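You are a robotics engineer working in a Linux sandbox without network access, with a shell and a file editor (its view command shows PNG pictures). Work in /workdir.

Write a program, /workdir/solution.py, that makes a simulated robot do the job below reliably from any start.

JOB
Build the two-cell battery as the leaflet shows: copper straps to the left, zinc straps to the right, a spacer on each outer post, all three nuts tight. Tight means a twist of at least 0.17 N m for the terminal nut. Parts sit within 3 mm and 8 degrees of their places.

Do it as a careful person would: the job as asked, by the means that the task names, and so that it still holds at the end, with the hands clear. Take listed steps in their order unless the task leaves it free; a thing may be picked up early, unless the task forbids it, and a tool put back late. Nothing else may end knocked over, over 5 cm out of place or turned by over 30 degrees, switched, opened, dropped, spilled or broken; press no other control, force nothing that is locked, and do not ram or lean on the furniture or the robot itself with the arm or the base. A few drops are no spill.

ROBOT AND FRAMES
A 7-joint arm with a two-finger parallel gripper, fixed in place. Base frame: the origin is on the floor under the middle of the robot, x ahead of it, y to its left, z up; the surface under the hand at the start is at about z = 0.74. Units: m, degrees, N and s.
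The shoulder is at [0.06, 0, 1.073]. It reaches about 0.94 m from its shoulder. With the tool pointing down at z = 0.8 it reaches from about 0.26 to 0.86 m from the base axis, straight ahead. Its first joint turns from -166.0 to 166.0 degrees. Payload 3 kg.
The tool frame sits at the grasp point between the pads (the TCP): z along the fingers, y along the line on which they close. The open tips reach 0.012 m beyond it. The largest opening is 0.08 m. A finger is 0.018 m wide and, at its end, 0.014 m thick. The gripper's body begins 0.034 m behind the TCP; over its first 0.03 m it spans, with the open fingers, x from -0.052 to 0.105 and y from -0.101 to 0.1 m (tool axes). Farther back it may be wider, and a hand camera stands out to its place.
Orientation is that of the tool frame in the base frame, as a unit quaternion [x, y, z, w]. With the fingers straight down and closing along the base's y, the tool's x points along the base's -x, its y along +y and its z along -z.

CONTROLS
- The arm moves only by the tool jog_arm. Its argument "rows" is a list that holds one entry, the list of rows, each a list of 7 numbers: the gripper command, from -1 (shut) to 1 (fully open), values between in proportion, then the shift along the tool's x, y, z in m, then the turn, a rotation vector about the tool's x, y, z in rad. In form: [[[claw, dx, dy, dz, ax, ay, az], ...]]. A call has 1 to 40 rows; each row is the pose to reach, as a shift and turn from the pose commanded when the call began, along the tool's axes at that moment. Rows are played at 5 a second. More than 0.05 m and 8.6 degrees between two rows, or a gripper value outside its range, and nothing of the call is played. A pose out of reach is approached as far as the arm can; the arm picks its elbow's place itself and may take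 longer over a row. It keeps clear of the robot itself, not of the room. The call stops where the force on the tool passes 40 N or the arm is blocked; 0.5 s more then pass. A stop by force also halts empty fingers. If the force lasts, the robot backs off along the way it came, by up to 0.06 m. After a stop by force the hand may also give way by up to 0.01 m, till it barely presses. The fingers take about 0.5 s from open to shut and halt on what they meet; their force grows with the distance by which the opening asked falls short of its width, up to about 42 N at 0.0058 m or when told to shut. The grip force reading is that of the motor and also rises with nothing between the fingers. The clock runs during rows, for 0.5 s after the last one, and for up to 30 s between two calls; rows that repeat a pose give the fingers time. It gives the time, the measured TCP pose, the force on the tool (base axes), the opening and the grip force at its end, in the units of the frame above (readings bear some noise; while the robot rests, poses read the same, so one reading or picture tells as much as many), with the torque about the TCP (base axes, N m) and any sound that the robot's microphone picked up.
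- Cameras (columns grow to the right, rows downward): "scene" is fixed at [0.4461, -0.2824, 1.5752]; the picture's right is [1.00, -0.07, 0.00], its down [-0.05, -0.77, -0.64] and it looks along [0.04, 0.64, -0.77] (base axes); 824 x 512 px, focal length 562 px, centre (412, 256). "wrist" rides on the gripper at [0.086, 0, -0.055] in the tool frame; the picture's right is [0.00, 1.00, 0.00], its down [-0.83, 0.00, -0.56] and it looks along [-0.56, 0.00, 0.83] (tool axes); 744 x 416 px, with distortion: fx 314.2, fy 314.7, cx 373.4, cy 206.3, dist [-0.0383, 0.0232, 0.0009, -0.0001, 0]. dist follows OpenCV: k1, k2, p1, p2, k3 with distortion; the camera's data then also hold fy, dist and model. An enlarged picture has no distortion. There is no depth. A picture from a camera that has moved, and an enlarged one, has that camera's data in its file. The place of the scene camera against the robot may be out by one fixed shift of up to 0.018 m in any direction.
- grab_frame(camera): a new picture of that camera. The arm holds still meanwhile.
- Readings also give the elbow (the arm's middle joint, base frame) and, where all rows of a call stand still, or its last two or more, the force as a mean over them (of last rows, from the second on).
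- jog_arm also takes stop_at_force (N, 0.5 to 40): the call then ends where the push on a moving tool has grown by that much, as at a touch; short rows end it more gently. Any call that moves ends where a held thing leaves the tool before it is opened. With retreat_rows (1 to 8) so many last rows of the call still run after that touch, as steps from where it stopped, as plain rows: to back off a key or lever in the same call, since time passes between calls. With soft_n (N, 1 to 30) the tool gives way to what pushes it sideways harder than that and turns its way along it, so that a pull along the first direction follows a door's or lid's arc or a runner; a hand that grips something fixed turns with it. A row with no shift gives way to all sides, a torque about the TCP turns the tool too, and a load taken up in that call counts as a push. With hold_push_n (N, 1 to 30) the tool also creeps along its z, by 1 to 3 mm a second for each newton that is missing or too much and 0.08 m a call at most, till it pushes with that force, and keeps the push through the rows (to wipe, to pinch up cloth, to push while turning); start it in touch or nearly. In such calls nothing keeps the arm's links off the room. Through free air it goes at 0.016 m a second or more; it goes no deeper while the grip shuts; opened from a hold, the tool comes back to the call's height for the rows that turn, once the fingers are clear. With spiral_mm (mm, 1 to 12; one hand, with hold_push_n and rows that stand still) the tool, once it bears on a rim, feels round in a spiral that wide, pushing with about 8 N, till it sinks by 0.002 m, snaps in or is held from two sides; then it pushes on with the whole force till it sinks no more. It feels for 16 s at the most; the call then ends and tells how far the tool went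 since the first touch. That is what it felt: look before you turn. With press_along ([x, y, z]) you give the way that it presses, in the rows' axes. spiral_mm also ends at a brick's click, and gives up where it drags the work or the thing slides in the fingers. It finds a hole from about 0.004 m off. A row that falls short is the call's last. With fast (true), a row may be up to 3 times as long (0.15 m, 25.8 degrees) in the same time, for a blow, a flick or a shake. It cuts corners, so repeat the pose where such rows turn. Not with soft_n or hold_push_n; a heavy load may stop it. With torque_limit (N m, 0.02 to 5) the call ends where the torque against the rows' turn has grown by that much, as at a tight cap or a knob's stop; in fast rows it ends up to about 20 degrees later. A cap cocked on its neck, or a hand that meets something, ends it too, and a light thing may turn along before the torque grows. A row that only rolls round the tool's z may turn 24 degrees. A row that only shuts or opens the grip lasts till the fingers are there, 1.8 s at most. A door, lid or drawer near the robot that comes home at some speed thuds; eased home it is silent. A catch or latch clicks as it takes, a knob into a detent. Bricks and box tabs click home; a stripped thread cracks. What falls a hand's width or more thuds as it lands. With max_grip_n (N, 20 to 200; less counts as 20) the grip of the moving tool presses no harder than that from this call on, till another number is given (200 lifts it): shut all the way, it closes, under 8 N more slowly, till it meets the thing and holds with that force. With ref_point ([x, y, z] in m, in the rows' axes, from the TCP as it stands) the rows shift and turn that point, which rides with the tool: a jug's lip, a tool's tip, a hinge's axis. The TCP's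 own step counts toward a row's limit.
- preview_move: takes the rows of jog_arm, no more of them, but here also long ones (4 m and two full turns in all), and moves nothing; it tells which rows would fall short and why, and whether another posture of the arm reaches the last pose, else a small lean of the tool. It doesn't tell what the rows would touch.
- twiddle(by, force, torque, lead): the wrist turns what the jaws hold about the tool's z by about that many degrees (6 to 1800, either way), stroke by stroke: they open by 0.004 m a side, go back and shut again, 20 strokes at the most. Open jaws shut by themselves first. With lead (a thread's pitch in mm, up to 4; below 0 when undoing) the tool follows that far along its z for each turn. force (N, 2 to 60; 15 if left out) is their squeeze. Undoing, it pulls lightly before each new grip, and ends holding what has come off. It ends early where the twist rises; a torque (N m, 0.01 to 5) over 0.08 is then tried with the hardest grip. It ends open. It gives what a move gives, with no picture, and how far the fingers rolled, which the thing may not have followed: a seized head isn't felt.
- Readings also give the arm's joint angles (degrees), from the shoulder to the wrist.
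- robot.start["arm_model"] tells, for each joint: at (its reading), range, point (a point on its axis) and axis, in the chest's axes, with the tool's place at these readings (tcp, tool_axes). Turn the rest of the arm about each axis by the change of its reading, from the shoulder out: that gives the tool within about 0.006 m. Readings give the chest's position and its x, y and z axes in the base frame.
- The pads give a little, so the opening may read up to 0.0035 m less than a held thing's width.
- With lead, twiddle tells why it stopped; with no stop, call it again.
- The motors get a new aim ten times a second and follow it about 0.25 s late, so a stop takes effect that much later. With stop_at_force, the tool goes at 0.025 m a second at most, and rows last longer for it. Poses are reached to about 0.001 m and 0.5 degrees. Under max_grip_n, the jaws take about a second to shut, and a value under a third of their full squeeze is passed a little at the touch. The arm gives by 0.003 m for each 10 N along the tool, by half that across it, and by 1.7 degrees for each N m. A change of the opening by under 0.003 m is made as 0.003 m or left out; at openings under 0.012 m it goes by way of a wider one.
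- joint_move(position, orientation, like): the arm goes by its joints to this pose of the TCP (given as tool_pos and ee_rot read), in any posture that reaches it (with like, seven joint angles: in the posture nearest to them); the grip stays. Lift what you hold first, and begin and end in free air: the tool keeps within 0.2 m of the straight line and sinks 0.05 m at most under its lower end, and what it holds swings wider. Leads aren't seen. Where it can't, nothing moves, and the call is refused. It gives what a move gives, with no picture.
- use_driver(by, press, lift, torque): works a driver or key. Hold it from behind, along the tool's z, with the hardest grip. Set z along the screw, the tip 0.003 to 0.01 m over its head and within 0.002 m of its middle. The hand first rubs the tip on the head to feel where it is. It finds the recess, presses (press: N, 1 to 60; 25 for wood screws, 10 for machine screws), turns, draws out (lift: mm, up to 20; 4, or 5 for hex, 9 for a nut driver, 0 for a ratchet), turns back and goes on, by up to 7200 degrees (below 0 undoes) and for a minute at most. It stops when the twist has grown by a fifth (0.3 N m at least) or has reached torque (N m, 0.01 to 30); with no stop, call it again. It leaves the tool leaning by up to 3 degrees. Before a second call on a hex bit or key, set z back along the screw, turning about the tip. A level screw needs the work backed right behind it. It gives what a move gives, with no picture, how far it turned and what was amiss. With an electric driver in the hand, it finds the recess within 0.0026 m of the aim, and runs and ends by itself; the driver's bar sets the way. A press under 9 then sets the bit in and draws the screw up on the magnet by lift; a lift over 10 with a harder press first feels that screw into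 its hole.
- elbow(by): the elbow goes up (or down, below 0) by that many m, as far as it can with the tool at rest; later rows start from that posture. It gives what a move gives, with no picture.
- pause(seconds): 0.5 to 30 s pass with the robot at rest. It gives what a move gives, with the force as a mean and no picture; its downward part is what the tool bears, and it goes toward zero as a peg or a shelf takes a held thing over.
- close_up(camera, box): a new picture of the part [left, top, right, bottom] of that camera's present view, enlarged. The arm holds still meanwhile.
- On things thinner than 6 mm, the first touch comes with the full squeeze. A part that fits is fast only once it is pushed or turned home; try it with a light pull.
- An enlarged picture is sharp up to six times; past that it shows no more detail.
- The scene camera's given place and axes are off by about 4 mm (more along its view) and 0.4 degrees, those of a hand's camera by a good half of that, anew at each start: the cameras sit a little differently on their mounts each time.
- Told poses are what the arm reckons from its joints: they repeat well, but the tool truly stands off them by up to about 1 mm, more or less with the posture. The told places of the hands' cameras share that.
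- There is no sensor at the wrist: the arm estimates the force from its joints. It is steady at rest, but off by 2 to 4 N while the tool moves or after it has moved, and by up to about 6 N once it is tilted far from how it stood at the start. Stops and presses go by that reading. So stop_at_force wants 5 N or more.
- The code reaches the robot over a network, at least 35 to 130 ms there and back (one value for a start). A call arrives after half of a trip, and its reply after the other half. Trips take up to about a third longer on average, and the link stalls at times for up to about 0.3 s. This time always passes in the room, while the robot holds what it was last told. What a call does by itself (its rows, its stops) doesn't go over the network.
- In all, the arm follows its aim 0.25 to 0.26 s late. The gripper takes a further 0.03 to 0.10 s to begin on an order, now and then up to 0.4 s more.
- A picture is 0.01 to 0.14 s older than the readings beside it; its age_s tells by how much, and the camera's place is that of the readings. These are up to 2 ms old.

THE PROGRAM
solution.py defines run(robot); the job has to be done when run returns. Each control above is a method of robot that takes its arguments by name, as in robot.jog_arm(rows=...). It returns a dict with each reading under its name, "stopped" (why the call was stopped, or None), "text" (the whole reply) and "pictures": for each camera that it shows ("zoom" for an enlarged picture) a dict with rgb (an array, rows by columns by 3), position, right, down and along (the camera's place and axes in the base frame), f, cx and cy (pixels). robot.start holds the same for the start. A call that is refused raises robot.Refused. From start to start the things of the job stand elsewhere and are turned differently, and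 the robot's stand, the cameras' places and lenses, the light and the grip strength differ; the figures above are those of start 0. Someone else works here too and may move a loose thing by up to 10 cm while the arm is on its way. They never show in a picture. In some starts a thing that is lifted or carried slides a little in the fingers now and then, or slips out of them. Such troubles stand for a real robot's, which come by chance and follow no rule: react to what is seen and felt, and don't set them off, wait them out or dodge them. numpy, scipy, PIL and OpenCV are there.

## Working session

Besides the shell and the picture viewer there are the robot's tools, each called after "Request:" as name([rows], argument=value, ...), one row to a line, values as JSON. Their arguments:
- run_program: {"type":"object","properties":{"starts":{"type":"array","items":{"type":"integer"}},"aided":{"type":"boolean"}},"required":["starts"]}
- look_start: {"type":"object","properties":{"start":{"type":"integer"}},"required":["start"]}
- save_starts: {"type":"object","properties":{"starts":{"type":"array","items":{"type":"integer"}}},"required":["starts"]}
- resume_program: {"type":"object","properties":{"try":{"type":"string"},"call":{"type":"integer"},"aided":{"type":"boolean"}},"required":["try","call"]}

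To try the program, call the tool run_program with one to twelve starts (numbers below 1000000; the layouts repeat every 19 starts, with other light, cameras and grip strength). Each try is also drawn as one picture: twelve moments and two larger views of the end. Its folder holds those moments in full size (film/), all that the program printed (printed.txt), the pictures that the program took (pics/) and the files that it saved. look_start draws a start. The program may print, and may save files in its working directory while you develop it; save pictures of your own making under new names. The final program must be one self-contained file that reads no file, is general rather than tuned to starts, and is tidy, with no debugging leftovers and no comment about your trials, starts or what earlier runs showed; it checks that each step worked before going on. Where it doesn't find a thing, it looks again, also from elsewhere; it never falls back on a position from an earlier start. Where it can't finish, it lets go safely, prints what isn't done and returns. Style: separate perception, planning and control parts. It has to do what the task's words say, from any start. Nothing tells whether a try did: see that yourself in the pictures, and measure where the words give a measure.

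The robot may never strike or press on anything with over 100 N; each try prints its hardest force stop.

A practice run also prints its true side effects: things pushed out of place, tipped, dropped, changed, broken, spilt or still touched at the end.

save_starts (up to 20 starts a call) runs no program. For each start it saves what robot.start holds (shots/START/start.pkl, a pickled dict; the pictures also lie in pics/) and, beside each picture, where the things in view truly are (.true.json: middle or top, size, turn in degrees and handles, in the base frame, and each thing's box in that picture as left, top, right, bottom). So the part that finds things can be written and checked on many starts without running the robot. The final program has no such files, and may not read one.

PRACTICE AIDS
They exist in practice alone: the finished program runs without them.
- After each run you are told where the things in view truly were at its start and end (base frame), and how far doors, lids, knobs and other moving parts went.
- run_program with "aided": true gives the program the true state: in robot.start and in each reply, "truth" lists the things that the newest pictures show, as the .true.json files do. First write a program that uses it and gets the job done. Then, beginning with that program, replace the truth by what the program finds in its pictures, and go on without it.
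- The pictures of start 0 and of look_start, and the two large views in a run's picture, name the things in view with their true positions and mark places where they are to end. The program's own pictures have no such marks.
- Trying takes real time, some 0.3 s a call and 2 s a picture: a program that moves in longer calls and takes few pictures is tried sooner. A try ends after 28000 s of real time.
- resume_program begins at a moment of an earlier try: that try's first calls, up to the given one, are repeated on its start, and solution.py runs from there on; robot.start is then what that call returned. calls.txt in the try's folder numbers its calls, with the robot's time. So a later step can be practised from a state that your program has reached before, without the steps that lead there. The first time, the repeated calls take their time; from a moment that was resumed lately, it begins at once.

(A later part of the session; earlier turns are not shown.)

```bash
cd /workdir/dev; cat src/10_geometry.py src/20_shapes.py src/25_scene.py
```

```text
"""Builds the two-cell battery: jars, copper sleeves, pots, spacers, zinc rods, nuts.

Every thing is described by a few tubes and boxes. Perception matches the edges of
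these shapes to pictures of the wrist camera, planning picks grasps and regrasps that
keep the hand clear of them, and control carries the moves out and checks each step.
Lengths are in metres, angles in degrees, poses are 4 x 4 matrices.
"""
import itertools
from contextlib import contextmanager, suppress
from dataclasses import dataclass, field, replace
from functools import cache, cached_property

import cv2
import numpy as np
from scipy.optimize import least_squares
from scipy.spatial.transform import Rotation, Slerp

# ======================================================================================
# Geometry
# ======================================================================================

EX, EY, UP = np.eye(3)


def unit(v):
    return v / np.maximum(np.linalg.norm(v, axis=-1, keepdims=True), 1e-12)


def heading(angle):
    a = np.radians(angle)
    return np.stack([np.cos(a), np.sin(a), np.zeros_like(a)], axis=-1)


def bearing(v):
    return np.degrees(np.arctan2(v[..., 1], v[..., 0]))


def wrap(angle, middle=0.0):
    return (angle - middle + 180.0) % 360.0 - 180.0 + middle


def turn(axis, angle):
    """Rotation matrices about an axis, for one angle or an array of them."""
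    return Rotation.from_rotvec(np.multiply.outer(np.radians(angle), axis)).as_matrix()


def pose(position=(0.0, 0.0, 0.0), rotation=np.eye(3)):
    position, rotation = np.asarray(position, float), np.asarray(rotation, float)
    T = np.zeros(np.broadcast_shapes(position.shape[:-1], rotation.shape[:-2]) + (4, 4))
    T[..., :3, :3], T[..., :3, 3], T[..., 3, 3] = rotation, position, 1.0
    return T


def invert(T):
    return np.linalg.inv(T)


def apply(T, points):
    """Points (n, 3), or one point, carried by one pose or by a stack of poses."""
    points = np.asarray(points, T.dtype)
    if points.ndim == 1:
        return T[..., :3, :3] @ points + T[..., :3, 3]
    return points @ np.swapaxes(T[..., :3, :3], -1, -2) + T[..., None, :3, 3]


def shifted(T, offset):
    return pose(T[..., :3, 3] + offset, T[..., :3, :3])


def at_height(T, z):
    return shifted(T, UP * (z - T[2, 3]))


def midway(A, B):
    half = Rotation.from_matrix(A[:3, :3].T @ B[:3, :3]).as_rotvec() / 2
    return pose((A[:3, 3] + B[:3, 3]) / 2, A[:3, :3] @ Rotation.from_rotvec(half).as_matrix())


def separation(A, B):
    """Distance and angle between poses."""
    between = np.swapaxes(A[..., :3, :3], -1, -2) @ B[..., :3, :3]
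    return (np.linalg.norm(A[..., :3, 3] - B[..., :3, 3], axis=-1),
            np.degrees(Rotation.from_matrix(between).magnitude()))


def lean(T):
    """Angle between the z axis of a pose and the upward direction."""
    return np.degrees(np.arccos(np.clip(T[..., 2, 2], -1.0, 1.0)))


def span(a, b):
    return np.linalg.norm((np.asarray(a) - b)[..., :2], axis=-1)


def grid(*axes):
    return np.stack(np.meshgrid(*axes, indexing="ij"), axis=-1).reshape(-1, len(axes))


def steps(low, high, step):
    return np.linspace(low, high, int(np.ceil((high - low) / step - 1e-9)) + 1)


# ======================================================================================
# The shapes of the kit
# ======================================================================================

def slab(start, ray, low, high):
    """The stretch of each ray that lies between two bounds."""
    ray = np.where(np.abs(ray) < 1e-9, 1e-9, ray)
    a, b = (low - start) / ray, (high - start) / ray
    return np.minimum(a, b), np.maximum(a, b)


def shared(*stretches):
    """The length that stretches of rays have in common, from just past their start."""
    begins, ends = zip(*stretches)
    return np.maximum(np.min(ends, axis=0) - np.maximum(np.max(begins, axis=0), 3e-4), 0.0)


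@dataclass
class Tube:
    """Upright tube, or a solid cylinder if it has no bore. A floor closes the bore.

    Bevel and sink are the chamfers of its outer and inner rims.
    """
    material: str
    radius: float
    low: float
    high: float
    bore: float = 0.0
    floor: float = 0.0
    x: float = 0.0
    bevel: float = 0.0
    sink: float = 0.0

    @property
    def middle(self):
        return np.array([self.x, 0.0, (self.low + self.high) / 2])

    def distance(self, p):
        """Signed distance to the outer hull."""
        side = np.hypot(p[..., 0] - self.x, p[..., 1]) - self.radius
        end = np.maximum(self.low - p[..., 2], p[..., 2] - self.high)
        outside = np.hypot(np.maximum(side, 0), np.maximum(end, 0))
        return outside + np.minimum(np.maximum(side, end), 0)

    def blocks(self, start, ray):
        """Which rays of sight run through the wall."""
        if self.material == "glass":
            return np.zeros(len(start), bool)
        flat, way = start[:, :2] - [self.x, 0.0], ray[:, :2]
        speed = (way ** 2).sum(axis=1) + 1e-12
        nearest = -(flat * way).sum(axis=1) / speed
        gap = ((flat + way * nearest[:, None]) ** 2).sum(axis=1)
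        outer, inner = (np.sqrt(np.maximum(r * r - gap, 0.0) / speed)
                        for r in (self.radius, self.bore))
        cut = max(self.bevel, self.sink)
        solid = slab(start[:, 2], ray[:, 2], self.low + cut, self.high - cut)
        hollow = slab(start[:, 2], ray[:, 2], self.low + max(cut, self.floor), self.high - cut)
        return (shared(solid, (nearest - outer, nearest + outer))
                - shared(hollow, (nearest - inner, nearest + inner))) > 3e-4

    def ring(self, radius, z, count):
        out = heading(np.arange(count) * 360.0 / count)
        return out * radius + [self.x, 0.0, z], out

    def edges(self, step):
        """Rows of point, tangent and the normals of the two faces that meet there."""
        corners = []
        for z, up in ((self.high, 1), (self.low, -1)):
            rims = [(self.radius, self.bevel, 1)]
            if self.bore and (up > 0 or not self.floor):
                rims.append((self.bore, self.sink, -1))
            for radius, cut, side in rims:
                if cut:
                    corners.append((radius - side * cut, z, (0, up), (side, up)))
                    corners.append((radius, z - up * cut, (side, up), (side, 0)))
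                else:
                    corners.append((radius, z, (0, up), (side, 0)))
        rows = []
        for radius, z, *normals in corners:
            p, out = self.ring(radius, z, max(10, int(6.3 * (radius + 0.006) / step)))
            faces = [unit(side * out + up * UP) for side, up in normals]
            rows.append(np.stack([p, np.cross(UP, out), *faces], axis=1))
        return np.concatenate(rows)

    def outline(self, eye, step):
        """The two lines along which the side is seen edge-on, for one eye or many."""
        to_eye = (eye - [self.x, 0.0, 0.0]) * [1, 1, 0]
        far = np.maximum(np.linalg.norm(to_eye, axis=-1, keepdims=True), 1e-6)
        c = np.minimum(self.radius / far, 1.0)
        toward, across = to_eye / far * c, np.cross(UP, to_eye / far) * np.sqrt(1 - c * c)
        count = int((self.high - self.low) / step)
        z = self.low + (self.high - self.low) * (np.arange(count) + 0.5) / max(count, 1)
        axis = np.outer(z, UP) + [self.x, 0.0, 0.0]
        return np.concatenate([axis + self.radius * (toward + s * across)[..., None, :]
                               for s in (1, -1)], axis=-2)

    def core(self, step):
        """A few points inside the wall."""
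        levels = np.clip(round((self.high - self.low) / step), 1, 5)
        heights = self.low + (self.high - self.low) * (np.arange(levels) + 0.5) / levels
        return np.concatenate([self.ring((self.radius + self.bore) / 2, z, 5)[0] for z in heights])

    def hull(self, step):
        rings = [(self.radius, z) for z in steps(self.low, self.high, step)]
        rings += itertools.product(steps(0.0, self.radius, step)[:-1], (self.low, self.high))
        return np.concatenate([self.ring(r, z, 1 + int(6.3 * r / step))[0] for r, z in rings])


@dataclass
class Box:
    material: str
    low: tuple
    high: tuple

    @property
    def middle(self):
        return np.add(self.low, self.high) / 2

    def distance(self, p):
        q = np.maximum(np.subtract(self.low, p), np.subtract(p, self.high))
        return np.linalg.norm(np.maximum(q, 0), axis=-1) + np.minimum(q.max(axis=-1), 0)

    def blocks(self, start, ray):
        begins, ends = slab(start, ray, np.array(self.low), np.array(self.high))
        return shared(*zip(begins.T, ends.T)) > 3e-4

    def edges(self, step):
        rows, axes = [], np.eye(3)
        for a, sb, sc in itertools.product(range(3), (-1, 1), (-1, 1)):
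            b, c = (a + 1) % 3, (a + 2) % 3
            count = int((self.high[a] - self.low[a]) / step)
            for k in range(count):
                p = np.where(sb * axes[b] + sc * axes[c] > 0, self.high, self.low)
                p[a] += (self.high[a] - self.low[a]) * (k + 0.5) / count
                rows.append([p, axes[a], sb * axes[b], sc * axes[c]])
        return np.array(rows).reshape(-1, 4, 3)

    def outline(self, eye, step):
        return np.zeros(eye.shape[:-1] + (0, 3))

    def core(self, step):
        size = np.subtract(self.high, self.low)
        counts = np.clip(np.round(size / min(step, size.max() / 4)), 1, 4)
        return self.low + size * grid(*[(np.arange(n) + 0.5) / n for n in counts])

    def hull(self, step):
        p = grid(*[steps(a, b, step) for a, b in zip(self.low, self.high)])
        return p[self.distance(p) > -1e-6]


@dataclass(eq=False)
class Shape:
    """A rigid thing: origin under its axis, z up, x toward its strap if it has one.

    The first piece is the body. Fine edges are sampled at the given step. Mark is the
    index of the piece whose colour is the easiest to spot.
    """
    name: str
    pieces: list
    step: float
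    lug: Tube = None
    mark: int = 0

    @property
    def body(self):
        return self.pieces[0]

    @property
    def middle(self):
        return self.body.middle

    @cached_property
    def hull(self):
        return np.concatenate([piece.hull(4 * self.step) for piece in self.pieces])

    @cached_property
    def skin(self):
        return np.concatenate([piece.hull(0.0025) for piece in self.pieces]).astype(np.float32)

    @cached_property
    def size(self):
        return np.linalg.norm(self.hull - self.middle, axis=1).max()

    @cached_property
    def fine_edges(self):
        return self.edges(self.step)

    @cached_property
    def coarse_edges(self):
        return self.edges(4 * self.step)

    @cached_property
    def cores(self):
        """For each material, points that lie within it."""
        materials = dict.fromkeys(piece.material for piece in self.pieces)
        return {m: np.concatenate([p.core(12 * self.step) for p in self.pieces if p.material == m])
                for m in materials}

    @property
    def round(self):
        return isinstance(self.body, Tube) and not self.lug

    def edges(self, step):
        """The edges of all pieces, but for those that are buried in another piece."""
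        rows = []
        for piece in self.pieces:
            edges = piece.edges(step)
            beside = edges[:, 0] + 3e-4 * (edges[:, 2] + edges[:, 3])
            gaps = [other.distance(beside) for other in self.pieces if other is not piece]
            rows.append(edges[np.min(gaps + [np.ones(len(edges))], axis=0) > 0])
        return np.concatenate(rows)

    def blocks(self, start, ray):
        return np.any([piece.blocks(start, ray) for piece in self.pieces], axis=0)

    def distance(self, p):
        return np.min([piece.distance(p) for piece in self.pieces], axis=0)


def lug_at(top):
    return Tube("brass", 0.009, top - 0.004, top, bore=0.00347, sink=0.0007, x=STRAP_REACH)


TABLE_Z = 0.74
POST_PITCH, STRAP_REACH = 0.100, 0.050
THREAD, THREAD_LEAD = 0.006, 0.001
BASE_TOP, SEAT_TOP, FLANGE_TOP, STUD_TOP = 0.012, 0.0226, 0.102, 0.121

SLEEVE_LUG, ROD_LUG = lug_at(0.090), lug_at(0.090)
JAR = Shape("jar", [Tube("glass", 0.0294, 0.0, 0.058, bore=0.0275, floor=0.004)], 0.002)
SLEEVE = Shape("copper sleeve", [
    Tube("copper", 0.0245, 0.0, 0.070, bore=0.0237),
    Box("copper", (0.0227, -0.006, 0.070), (0.0243, 0.006, 0.0888)),
    Box("copper", (0.0227, -0.006, 0.0872), (0.0420, 0.006, 0.0888)),
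    SLEEVE_LUG], 0.0015, lug=SLEEVE_LUG)
POT = Shape("porous pot", [Tube("clay", 0.017, 0.0, 0.082, bore=0.0139, floor=0.004)], 0.0015)
ROD = Shape("zinc rod", [
    Tube("steel", 0.007, 0.0, 0.105, bevel=0.001),
    Box("steel", (0.006, -0.005, 0.087), (0.042, 0.005, 0.089)),
    ROD_LUG], 0.0012, lug=ROD_LUG, mark=2)
SPACER = Shape("spacer", [Tube("steel", 0.01005, 0.0, 0.004, bore=0.00347, sink=0.0007)], 0.0008)
NUT = Shape("nut", [
    Tube("brass", 0.01156, 0.004, 0.014, bore=0.0033, bevel=0.001),
    Tube("brass", 0.008, 0.0, 0.004, bore=0.0033)], 0.0008)

PARTS = (JAR, SLEEVE, POT, ROD, SPACER, NUT)

POST_PIECES = [Tube("brass", 0.010, FLANGE_TOP - 0.005, FLANGE_TOP),
               Tube("brass", 0.003, FLANGE_TOP, STUD_TOP, bevel=0.001),
               Tube("black", 0.009, BASE_TOP, FLANGE_TOP - 0.005)]
POST = Shape("post", POST_PIECES, 0.0008)
BASE = Shape("base", [
    Box("dark wood", (-0.1446, -0.0496, 0.0), (0.1446, 0.0496, BASE_TOP)),
    Box("red", (-0.118, -0.045, BASE_TOP), (-0.082, -0.027, BASE_TOP + 0.0002)),
    *[Tube("black", 0.036, BASE_TOP, SEAT_TOP, bore=0.032, x=x) for x in (-0.05, 0.05)],
    *[Tube(t.material, t.radius, t.low, t.high, x=x * POST_PITCH, bevel=t.bevel)
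      for t in POST_PIECES for x in (-1, 0, 1)]], 0.002)
BOARD = Shape("parts board", [
    Box("wood", (-0.125, -0.024, 0.0), (0.125, 0.024, 0.008)),
    *[Box("pedestal", (x - 0.005, -0.020, 0.008), (x + 0.005, 0.020, 0.016))
      for x in (0.05, 0.10)]], 0.003)
BLOCK = Shape("rod block", [Box("wood", (-0.05, -0.05, 0.0), (0.05, 0.05, 0.04))], 0.003)
BLOCK_HOLES = np.array([(-0.025, -0.026, 0.005), (-0.025, 0.026, 0.005)])
LEAFLET = Shape("leaflet", [Box("print", (0.0, -0.21, 0.0), (0.001, 0.21, 0.326))], 0.005)
LEAFLET_LEAN = 35.6


# ======================================================================================
# What is known of the scene
# ======================================================================================

@dataclass(eq=False)
class Thing:
    shape: Shape
    pose: np.ndarray
    settled: bool = False
    regrasped: bool = False


@dataclass
class Scene:
    """The table's origin is the middle of its near edge, and its x points away."""
    table: np.ndarray
    table_size: np.ndarray
    things: list = field(default_factory=list)

    def all(self, shape):
        return [thing for thing in self.things if thing.shape is shape]

    def besides(self, *left_out):
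        return [(t.shape, t.pose) for t in self.things if t not in left_out]


class Ground:
    """Height map of the table and what stands on it, widened by several margins.

    Whatever clears the map can also be lifted straight up. Beyond the table there may
    be walls, except on the robot's side.
    """
    CELL = 0.002
    MARGINS = np.array([0.002, 0.004, 0.008, 0.014, 0.022], np.float32)

    def __init__(self, scene, without=()):
        self.frame = invert(scene.table @ pose((-0.2, -0.7, 0.0)))
        heights = np.full((int(1.2 / self.CELL), int(1.4 / self.CELL)), 2.0, np.float32)
        self.shape = heights.shape
        depth, half = scene.table_size / [1, 2]
        heights[:round((0.2 + depth) / self.CELL),
                round((0.7 - half) / self.CELL):round((0.7 + half) / self.CELL)] = TABLE_Z
        heights[:round(0.17 / self.CELL)] = TABLE_Z
        for thing in scene.things:
            if thing not in without:
                points = apply(thing.pose, thing.shape.skin)
                np.maximum.at(heights.ravel(), self.cells(points), points[:, 2])
        discs = [cv2.getStructuringElement(cv2.MORPH_ELLIPSE, (2 * round(m / self.CELL) + 1,) * 2)
                 for m in self.MARGINS]
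        self.maps = np.stack([cv2.dilate(heights, disc).ravel() for disc in discs], axis=1)

    def cells(self, points):
        frame = self.frame.astype(points.dtype)
        xy = (points[..., :2] @ frame[:2, :2].T + frame[:2, 3]) / self.CELL
        row, column = (np.clip(xy[..., k].astype(np.int32), 0, self.shape[k] - 1) for k in (0, 1))
        return row * self.shape[1] + column

    def height(self, points, level=0):
        return self.maps[self.cells(points), level]

    def headroom(self, T, points):
        """For each pose and margin, the least height of the points over the map."""
        room = []
        for first in range(0, len(T), 128):
            placed = apply(T[first:first + 128].astype(np.float32), points)
            room.append((placed[..., 2:] - self.maps[self.cells(placed)]).min(axis=1))
        return np.concatenate(room)
```

```bash
cd /workdir/dev; cat src/30_vision.py src/35_search.py
```

```text
# ======================================================================================
# Perception: pictures, and matching shapes to them
# ======================================================================================

# A tint is log(R/G), log(B/G), counted from that of the table top. The tints of a material
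# lie within some width of a line between two ends.
TINTS = {
    "table": ((-0.02, 0.02), (0.01, -0.01), 0.045),
    "brass": ((0.20, -0.50), (0.42, -1.05), 0.10),
    "copper": ((0.50, -0.33), (0.90, -0.70), 0.08),
    "clay": ((0.20, -0.20), (0.24, -0.26), 0.045),
    "steel": ((0.09, -0.09), (0.16, -0.18), 0.05),
    "paper": ((0.11, -0.11), (0.16, -0.16), 0.05),
    "wood": ((0.33, -0.38), (0.46, -0.54), 0.06),
    "dark wood": ((0.28, -0.15), (0.45, -0.32), 0.06),
    "red": ((0.55, -0.12), (1.10, -0.17), 0.09),
}
DIRECTIONS = 8
FAIR = 0.48


class Camera:
    """What has been learnt about the wrist camera: its seat and its colour cast."""

    def __init__(self):
        self.seat = pose()
        self.cast = np.zeros(2, np.float32)


class View:
    """One undistorted picture. Cover holds, for each pixel, how far off a finger hides it."""

    def __init__(self, picture, camera, fingers=()):
        self.rgb = np.asarray(picture["rgb"], np.uint8)
        axes = np.column_stack([picture["right"], picture["down"], picture["along"]])
        self.told = pose(picture["position"], Rotation.from_matrix(axes).as_matrix())
        self.f = float(picture["f"])
        self.centre = np.array([picture["cx"], picture["cy"]], np.float32) - 0.5
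        self.camera = camera
        self.height, self.width = self.rgb.shape[:2]
        self.cover = np.full((self.height, self.width), np.inf, np.float32)
        for uv, depth in sorted(map(self.project, fingers), key=lambda seen: -seen[1].min()):
            outline = cv2.convexHull(np.clip(uv, -1e4, 1e4).astype(np.int32))
            cv2.fillConvexPoly(self.cover, outline, depth.min())
        self.maps = {}

    @property
    def pose(self):
        return self.told @ self.camera.seat

    @property
    def eye(self):
        return self.pose[:3, 3]

    def pixels(self, local):
        depth = np.maximum(local[..., 2], 1e-3)
        return local[..., :2] * (self.f / depth)[..., None] + self.centre, depth

    def project(self, points):
        return self.pixels(apply(invert(self.pose), points))

    def cells(self, uv, depth):
        """Flat pixel indices, and whether a point at that depth shows there."""
        u, v = np.rint(uv[..., 0]), np.rint(uv[..., 1])
        inside = (u >= 2) & (u < self.width - 2) & (v >= 2) & (v < self.height - 2)
        index = np.where(inside, v * self.width + u, 0).astype(np.int32)
        return index, inside & (depth < self.cover.ravel()[index])

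    def blurred(self, width):
        return cv2.GaussianBlur(self.rgb.astype(np.float32), (0, 0), width) + 8.0

    @cached_property
    def tint(self):
        logs = np.log(self.blurred(0.7))
        return cv2.GaussianBlur(logs[..., ::2] - logs[..., 1:2], (0, 0), 0.7)

    @cached_property
    def slopes(self):
        """Colour gradients along u and v, in units of the picture's own noise."""
        sharp, level, slopes = self.blurred(0.7), self.blurred(3.0), []
        for way in ((1, 0), (0, 1)):
            slope = cv2.Sobel(sharp, cv2.CV_32F, *way, scale=0.125) / level
            colour = cv2.GaussianBlur(slope[..., ::2] - slope[..., 1:2], (0, 0), 0.7)
            slopes.append(np.dstack([slope.mean(axis=2), colour]))
        du, dv = slopes
        noise = np.median(np.linalg.norm(du[::3, ::3], axis=2))
        return du / (2.5 * noise + 0.004), dv / (2.5 * noise + 0.004)

    def edge_strength(self, du, dv, nu, nv):
        across, along = du * nu + dv * nv, du * nv - dv * nu
        across, along = (np.sqrt(np.einsum("...c,...c", g, g)) for g in (across, along))
        return np.maximum(across - along, 0.0)

    def edge_map(self, spread):
        """For each direction of an edge's normal: is there one within spread pixels?"""
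        if spread not in self.maps:
            disc = cv2.getStructuringElement(cv2.MORPH_ELLIPSE, (2 * spread + 1,) * 2)
            layers = []
            for nu, nv, _ in heading(np.arange(DIRECTIONS) * 180.0 / DIRECTIONS).tolist():
                strength = self.edge_strength(*self.slopes, nu, nv)
                layer = cv2.dilate(strength ** 2 / (strength ** 2 + 4.0), disc)
                layers.append(cv2.GaussianBlur(layer, (0, 0), 0.5 * spread + 0.3))
            layers = np.maximum(np.array(layers) - 0.5 * np.mean(layers, axis=0), 0.0)
            self.maps[spread] = (255 * layers).astype(np.uint8).reshape(DIRECTIONS, -1)
        return self.maps[spread]

    def likeness(self, material):
        """How much each pixel looks like the material, from 0 to 255."""
        if material not in self.maps:
            first, last, width = map(np.float32, TINTS[material])
            line, off = last - first, self.tint - self.camera.cast - first
            off -= np.clip(off @ line / (line @ line), 0, 1)[..., None] * line
            far = (off[..., 0] ** 2 + off[..., 1] ** 2) / width ** 2
            self.maps[material] = (255 / (1 + far ** 2)).astype(np.uint8)
        return self.maps[material]


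@dataclass
class Fit:
    """Quality is how well the edges in sight match, seen their share and count their number."""
    pose: np.ndarray
    quality: float = 0.0
    seen: float = 0.0
    count: int = 0

    @property
    def evidence(self):
        return (self.quality - FAIR) * self.count


def visible_edges(shape, T, view, others):
    """Points and tangents, in the base frame, of the edges that the view shows."""
    eye = apply(invert(T), view.eye)
    rows = shape.fine_edges
    rays = unit(eye - rows[:, 0])
    rows = rows[np.einsum("nkc,nc->nk", rows[:, 2:], rays).max(axis=1) > 0.05]
    sides = np.concatenate([piece.outline(eye, shape.step) for piece in shape.pieces])
    points = apply(T, np.concatenate([rows[:, 0], sides]))
    tangents = np.concatenate([rows[:, 1], np.tile(UP, (len(sides), 1))]) @ T[:3, :3].T
    shown = view.cells(*view.project(points))[1]
    total = len(points)
    points, tangents = points[shown], tangents[shown]
    rays = unit(view.eye - points)
    free = np.ones(len(points), bool)
    for other, place in [(shape, T), *others]:
        to_other = apply(place, other.middle) - points
        if (np.linalg.norm(np.cross(to_other, rays), axis=1) < other.size).any():
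            free &= ~other.blocks(apply(invert(place), points), rays @ place[:3, :3])
    return points[free], tangents[free], free.sum() / max(total, 1)


def edge_candidates(view, points, tangents, pivot, reach, keep=5):
    """Looks across each edge point for edges in the picture.

    Gives their offsets and weights, the size of a pixel, and how a small shift and a
    turn about the pivot move the point across its edge. All lengths are metres there.
    """
    uv, depth = view.project(points)
    along = unit(view.project(points + 1e-4 * tangents)[0] - uv)
    normal = np.column_stack([along[:, 1], -along[:, 0]])
    pixel = depth / view.f
    slant = -np.einsum("nc,nc->n", normal, uv - view.centre) / view.f
    across = np.column_stack([normal, slant]) @ view.pose[:3, :3].T
    jacobian = np.hstack([across, np.cross(points - pivot, across)])
    half = int(np.clip(reach / np.median(pixel), 3, 90))
    offsets = np.arange(-half, half + 1, dtype=np.float32)
    where = (uv[:, None] + normal[:, None] * offsets[:, None]).astype(np.float32)
    du, dv = (cv2.remap(s, where, None, cv2.INTER_LINEAR) for s in view.slopes)
    strength = view.edge_strength(du, dv, normal[:, None, :1], normal[:, None, 1:])
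    strength *= view.cells(where, depth[:, None])[1]
    a, b, c = strength[:, :-2], strength[:, 1:-1], strength[:, 2:]
    weight = np.where((b > a) & (b >= c), b ** 2 / (b ** 2 + 2.0), 0.0)
    exact = offsets[1:-1] + np.clip(0.5 * (a - c) / np.minimum(a - 2 * b + c, -1e-6), -1, 1)
    best = np.argsort(-weight, axis=1)[:, :keep]
    return (np.take_along_axis(exact, best, 1) * pixel[:, None],
            np.take_along_axis(weight, best, 1), pixel, jacobian)


def fit_shape(shape, guess, views, slack, reach, frame=np.eye(3), others=(), pivot=None):
    """Moves a shape till its edges lie on those of the pictures.

    Slack holds the expected errors of the guess: three shifts and three turns along the
    axes of the frame, about the pivot. Reach is how far off an edge may be at first.
    """
    pivot = shape.middle if pivot is None else pivot
    root = np.kron(np.eye(2), frame) * np.r_[slack[:3], np.radians(slack[3:])]
    prior = np.linalg.inv(root @ root.T)
    random = np.random.default_rng(0)
    T, moved, quality, seen = guess, np.zeros(6), 0.0, 0.0
    for width, starts in ((reach, 40), (reach / 2.5, 12), (reach / 6, 1), (0.0, 0)):
        centre = apply(T, pivot)
        edges = [(v, *visible_edges(shape, T, v, others)) for v in views]
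        found = [edge_candidates(v, p, t, centre, width) for v, p, t, _ in edges if len(p) > 5]
        if not found:
            return Fit(guess)
        offset, weight, pixel, J = (np.concatenate(column) for column in zip(*found))
        sharp = np.hypot(0.6 * pixel, 0.00008)[:, None]
        if not starts:
            quality = (weight * np.exp(-0.125 * (offset / sharp) ** 2)).max(axis=1).mean()
            seen = sum(share for *_, share in edges)
            break
        x = random.normal(size=(starts, 6)) @ root.T
        x *= np.minimum(1.0, 0.4 * width / np.sqrt(((x @ J.T) ** 2).mean(axis=1)))[:, None]
        x[0] = 0.0
        for blur in width * np.array([0.25, 0.17, 0.12, 0.08, 0.05, 0.03, 0.015, 0.0, 0.0]):
            sigma = np.hypot(sharp, blur)
            miss = offset - (x @ J.T)[..., None]
            vote = weight * np.exp(-0.5 * (miss / sigma) ** 2)
            mass = vote.sum(axis=2) + 0.15
            scale = 0.3 / (mass * sigma[:, 0] ** 2)
            H = np.einsum("kn,ni,nj->kij", (mass - 0.15) * scale, J, J, optimize=True) + prior
            g = ((vote * miss).sum(axis=2) * scale) @ J - (x + moved) @ prior
            x += np.linalg.solve(H, g[..., None])[..., 0]
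        cost = 0.5 * np.einsum("ki,ij,kj->k", x + moved, prior, x + moved)
        step = x[np.argmax(0.3 * np.log(mass).sum(axis=1) - cost)]
        moved += step
        R = Rotation.from_rotvec(step[3:]).as_matrix()
        T = pose(centre + step[:3] - R @ centre, R) @ T
    return Fit(T, float(quality), float(seen), len(offset))


def calibrate(camera, base, views, rounds=2):
    """Finds the camera's true seat from views of the base. Gives the base's pose, or None."""
    marks = []
    for view in views:
        fit = fit_shape(BASE, base, [view], (0.003, 0.003, 0.003, 0.5, 0.5, 0.8), 0.009)
        if fit.quality > 0.4:
            points = visible_edges(BASE, fit.pose, view, ())[0][::5]
            marks.append((view, apply(invert(fit.pose), points), view.project(points)[0]))
    if len(marks) < 3:
        return None

    def poses(x):
        x = x * [*[0.002] * 3, *[0.004] * 3, 0.02, 0.02, 0.0003, 5.0]
        seat = pose(x[:3], Rotation.from_rotvec(x[3:6]).as_matrix())
        return seat, at_height(base, TABLE_Z) @ pose(x[6:9], turn(UP, x[9]))

    def misses(x):
        seat, place = poses(x)
        rows = [x]
        for view, local, seen in marks:
            uv, depth = view.pixels(apply(invert(view.told @ seat) @ place, local))
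            miss = (uv - seen) * depth[:, None] / view.f
            rows.append(miss.ravel() / (0.0001 * np.sqrt(len(local))))
        return np.concatenate(rows)

    camera.seat, base = poses(least_squares(misses, np.zeros(10), diff_step=1e-3).x)
    return base if rounds == 1 else calibrate(camera, base, views, rounds - 1)


# ======================================================================================
# Perception: finding the table and the things on it
# ======================================================================================

def blue_pixels(view):
    blueness = cv2.GaussianBlur(view.tint[..., 1] - view.tint[..., 0], (0, 0), 2.0)
    return (blueness > np.percentile(blueness, 90) - 0.11) & np.isinf(view.cover)


def find_table(views):
    """The rectangle round the blue table top, as an empty scene. None if there is none."""
    cell = 0.005
    ticks = np.arange(-1.3, 1.3, cell)
    floor = grid(ticks, ticks, [TABLE_Z])
    blue = np.zeros(len(floor), bool)
    for view in views:
        uv, depth = view.project(floor)
        index, shown = view.cells(uv, depth)
        blue |= shown & (depth > 0.05) & blue_pixels(view).ravel()[index]
    mask = cv2.morphologyEx(blue.reshape(len(ticks), -1).astype(np.uint8), cv2.MORPH_OPEN,
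                            np.ones((3, 3), np.uint8))
    count, labels, stats, _ = cv2.connectedComponentsWithStats(
        cv2.dilate(mask, np.ones((19, 19), np.uint8)))
    if count < 2:
        return None
    top = floor[((labels == 1 + stats[1:, cv2.CC_STAT_AREA].argmax()) & (mask > 0)).ravel()]
    middle, size, angle = cv2.minAreaRect(top[:, :2].astype(np.float32))
    middle = np.r_[middle, 0.0]
    quarters = round((bearing(middle) - angle) / 90.0)
    size, angle = np.roll(size, quarters) + cell, angle + 90.0 * quarters
    return Scene(pose(middle - heading(angle) * size[0] / 2, turn(UP, angle)), size)


def in_pieces(function, poses, size=2000):
    return np.concatenate([function(poses[k:k + size]) for k in range(0, len(poses), size)])


def colour_match(cores, poses, views):
    """For a stack of poses: how much the views show each material at its points."""
    total, weight = np.zeros(len(poses)), np.zeros(len(poses))
    for view in views:
        relative = (invert(view.pose) @ poses).astype(np.float32)
        for material in [material for material in cores if material in TINTS]:
            index, shown = view.cells(*view.pixels(apply(relative, cores[material])))
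            total += (view.likeness(material).ravel()[index] * shown).mean(axis=1)
            weight += shown.mean(axis=1)
    return total / 255 / (weight + 0.3)


def edge_match(shape, poses, views, tolerance, most=60):
    """For a stack of poses: how well the views show the shape's edges near there."""
    edges = shape.coarse_edges[::1 + len(shape.coarse_edges) // most].astype(np.float32)
    total, weight = np.zeros(len(poses)), np.zeros(len(poses))
    for view in views:
        uv, depth = view.project(apply(poses, shape.middle))
        margin = view.f * shape.size / depth
        near = (np.abs(uv - view.centre) < view.centre.max() + margin[:, None]).all(axis=1)
        if not near.any():
            continue
        relative = (invert(view.pose) @ poses[near]).astype(np.float32)
        eye = -np.einsum("nji,nj->ni", relative[:, :3, :3], relative[:, :3, 3])
        facing = np.any([eye @ edges[:, k].T > (edges[:, k] * edges[:, 0]).sum(axis=1)
                         for k in (2, 3)], axis=0)
        sides = shape.body.outline(eye, 6 * shape.step).astype(np.float32)
        points = np.concatenate([apply(relative, edges[:, 0]), apply(relative, sides)], axis=1)
        tangents = np.concatenate([edges[:, 1], np.tile(np.float32(UP), (sides.shape[1], 1))])
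        t = tangents @ np.swapaxes(relative[:, :3, :3], 1, 2)
        du, dv = (t[..., k] * points[..., 2] - t[..., 2] * points[..., k] for k in (0, 1))
        direction = np.rint(np.arctan2(du, -dv) * (DIRECTIONS / np.pi)).astype(int) % DIRECTIONS
        index, shown = view.cells(*view.pixels(points))
        facing = np.hstack([facing, np.ones(sides.shape[:2], bool)])
        spread = tolerance * view.f / np.median(depth[near])
        found = view.edge_map(2 if spread < 3.2 else 5)[direction, index]
        count = np.maximum(facing.sum(axis=1), 1)
        total[near] += (found * (shown & facing)).sum(axis=1) / count
        weight[near] += (shown & facing).sum(axis=1) / count
    return total / 255 / (weight + 0.5)


def clashes(shape, poses, scene):
    """Which poses would put the shape's body inside a thing that is already known."""
    core = shape.cores[shape.body.material]
    inside = np.zeros((len(poses), len(core)), bool)
    for other, place in scene.besides():
        near = np.linalg.norm(apply(poses, shape.middle) - apply(place, other.middle),
                              axis=1) < shape.size + other.size
        nests = getattr(other.body, "bore", 0.0) > getattr(shape.body, "radius", 1.0)
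        if near.any() and not nests:
            inside[near] |= other.distance(apply(invert(place) @ poses[near], core)) < 0.0005
    return inside.mean(axis=1) > 0.45


def distinct(shape, poses, scores, count, apart):
    """Indices of the best poses that differ by some distance, two at most for one place."""
    marks = [shape.middle, 2 * shape.middle] + ([] if shape.round else [shape.size * EX])
    marks, chosen, scores = apply(poses, np.array(marks)), [], scores.copy()
    while len(chosen) < count and scores.max() > 0:
        chosen.append(scores.argmax())
        gaps = np.linalg.norm(marks - marks[chosen[-1]], axis=2)
        same_place = gaps[:, 0] < apart
        scores[same_place if same_place[chosen].sum() > 1 else gaps.max(axis=1) < apart] = 0
    return chosen


def colour_at(piece, points, views):
    """How much the views show the piece's colour round each of the points."""
    total, seen = np.zeros(len(points)), np.full(len(points), 0.3)
    breadth = np.median(np.ptp(piece.hull(0.01), axis=0))
    for view in views:
        uv, depth = view.project(points)
        index, shown = view.cells(uv, depth)
        if shown.any():
            blur = 1 + int(0.6 * breadth * view.f / np.median(depth[shown]))
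            total += cv2.blur(view.likeness(piece.material), (blur, blur)).ravel()[index] * shown
            seen += shown
    return total / 255 / seen


def resting_poses(shape, stance, spots, views, tolerance, most):
    """Poses of a shape that rests in the stance, turned any way, on some of the spots."""
    turns = np.arange(0.0, 360.0, np.degrees(min(1.6 * tolerance / shape.size, 0.8)))
    rotations = turn(UP, [0.0] if shape.round and abs(stance[2, 2]) > 0.99 else turns) @ stance
    mark = shape.pieces[shape.mark]
    places = spots - UP * ((shape.hull - mark.middle) @ stance[2]).min()
    if mark.material in TINTS:
        colour = colour_at(mark, places, views)
        best = np.argsort(-colour)[:most // len(rotations)]
        places = places[best[colour[best] > 0.08]]
    return pose(places[:, None] - rotations @ mark.middle, rotations).reshape(-1, 4, 4)


def guesses(shape, stances, spots, views, scene, tolerance, count):
    """The most likely rough poses of a shape."""
    poses = np.concatenate([resting_poses(shape, stance, spots, views, tolerance,
                                          100000 // len(stances)) for stance in stances])
    if not len(poses):
        return []
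    first = in_pieces(lambda T: edge_match(shape, T, views, tolerance, most=24) if shape is JAR
                      else colour_match(shape.cores, T, views), poses)
    poses = poses[np.argsort(-first)[:15000]]
    poses = poses[~clashes(shape, poses, scene)][:5000]
    if not len(poses):
        return []
    scores = in_pieces(lambda T: edge_match(shape, T, views, tolerance, most=100)
                       * (0.3 + colour_match(shape.cores, T, views)), poses)
    return poses[distinct(shape, poses, scores, count, 0.5 * shape.size)]


def find_leaflet(views, scene):
    """The leaflet faces the robot and leans back. Its white margin borders on the table."""
    half, stance = LEAFLET.body.high[1], turn(EY, LEAFLET_LEAN)
    across, up = np.linspace(-half + 0.01, half - 0.01, 8), np.linspace(0.02, 0.14, 3)
    margin = np.r_[grid([0.0], across, [0.007]), grid([0.0], [0.007 - half, half - 0.007], up)]
    border = np.r_[grid([0.0], across, [-0.012]), grid([0.0], [-0.012 - half, half + 0.012], [0.02])]
    depth, width = scene.table_size
    places = grid(np.arange(0.2, depth, 0.008), np.arange(half - width / 2, width / 2 - half, 0.008),
                  [TABLE_Z])
    poses = scene.table @ pose(places[:, None], turn(UP, np.arange(-30.0, 31.0, 2.0)) @ stance)
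    poses = poses.reshape(-1, 4, 4)
    scores = in_pieces(lambda T: colour_match({"paper": margin}, T, views)
                       * colour_match({"table": border}, T, views), poses)
    if scores.max() < 0.2:
        return None
    return Thing(LEAFLET, poses[scores.argmax()])


def upright(T, pivot):
    """The pose stood upright by the least turn about a point of the thing."""
    axis = unit(np.cross(T[:3, 2], UP))
    R = turn(axis, lean(T)) @ T[:3, :3]
    return pose(apply(T, pivot) - R @ pivot, R)


def best_views(shape, T, views, count):
    """The views that show the most of a thing, and largest."""
    def worth(view):
        uv, depth = view.project(apply(T, shape.hull[::7]))
        return view.cells(uv, depth)[1].mean() ** 2 * view.f / np.median(depth)
    return sorted(views, key=worth, reverse=True)[:count]


def locate(shape, guess, views, others, error=0.003):
    """Refines a rough pose. A thing counts as level unless a leaning pose fits clearly better."""
    views = best_views(shape, guess, views, 4)
    yaw = np.degrees(error / shape.size) if not shape.round else 0.01
    level = Fit(guess)
    if lean(guess) < 30:
        level = fit_shape(shape, upright(guess, shape.middle), views,
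                          (error, error, 0.0005, 0.1, 0.1, yaw), 3 * error, others=others)
        if shape not in PARTS:
            return level
    tilt = np.degrees(min(error / shape.size, 0.2))
    free = fit_shape(shape, guess, views, (error, error, 0.003, tilt, tilt, tilt), 3 * error,
                     others=others)
    return free if free.quality > level.quality + 0.05 else level


def locate_held(shape, tool, hold, view, others):
    """Refines a part's pose in the fingers. It can slide and turn, but only along the pads."""
    fits = []
    for shift, angle in ((0.002, 4.0), (0.005, 12.0)):
        slack = (shift, 0.0005, 1.3 * shift, 0.7, angle, 1.5 * angle)
        fits.append(fit_shape(shape, tool @ hold, [view], slack, 4 * shift, tool[:3, :3], others,
                              pivot=invert(hold)[:3, 3]))
        if fits[-1].quality > 0.62:
            break
    return max(fits, key=lambda fit: fit.quality)


def locate_post(post, view, others):
    """How far a post shows off its place, across the line of sight."""
    tip = apply(post, STUD_TOP * UP)
    sight = unit(tip - view.eye)
    level = unit(np.cross(UP, sight))
    frame = np.column_stack([level, np.cross(sight, level), sight])
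    fit = fit_shape(POST, post, [view], (0.001, 0.001, 1e-5, 0.01, 0.01, 0.01), 0.003, frame,
                    others, pivot=STUD_TOP * UP)
    return apply(fit.pose, STUD_TOP * UP) - tip if fit.quality > FAIR else np.zeros(3)


def stances(shape, anyhow):
    """How a thing may rest: as it is put out for the job, or anyhow after a fall."""
    if not anyhow:
        return turn(EY, [0.0, 25.0, 90.0] if shape is NUT else [0.0])
    if shape.round:
        return turn(EY, [0.0, 25.0] if shape is SPACER else [0, 25, 65, 90, 115, 155, 180])
    roll = np.degrees(np.arccos((shape.body.radius - shape.lug.radius) / STRAP_REACH))
    rolls = np.r_[roll, -roll, np.arange(0.0, 360.0, 45.0)]
    return np.concatenate([turn(EY, [0.0, 180.0]), turn(EY, 90.0) @ turn(UP, rolls),
                           *[turn(EY, tilt) @ turn(UP, rolls[:2]) for tilt in (65.0, 115.0)]])


def search(shape, views, scene, near=None, anyhow=False, count=5):
    """Fits of the shape to the views, the best first. Near is a point and a radius."""
    tolerance = 0.003 if shape in PARTS else 0.007
    depth, width = scene.table_size
    spots = apply(scene.table, grid(np.arange(0.0, depth, 1.4 * tolerance),
                                    np.arange(-width / 2, width / 2, 1.4 * tolerance), [TABLE_Z]))
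    if near:
        spots = spots[span(spots, near[0]) < near[1]]
    if shape in (NUT, SPACER) or anyhow:
        supports = Ground(scene, [t for t in scene.things if t.shape not in (BASE, BOARD, BLOCK)])
        raised = np.column_stack([spots[:, :2], supports.height(spots, 2 if shape is ROD else 0)])
        spots = np.r_[spots, raised[np.abs(raised[:, 2] - TABLE_Z - 0.025) < 0.02]]
    elif shape is ROD:
        spots[:, 2] += BLOCK_HOLES[0, 2]
    rough = guesses(shape, stances(shape, anyhow), spots, views, scene, tolerance, count)
    fits = [locate(shape, T, views, scene.besides(), tolerance) for T in rough]
    fits = [fit for fit in fits if fit.quality > FAIR and fit.seen > 0.5]
    return sorted(fits, key=lambda fit: -fit.quality * (
        1.0 + colour_match(shape.cores, fit.pose[None], views)[0]))
```

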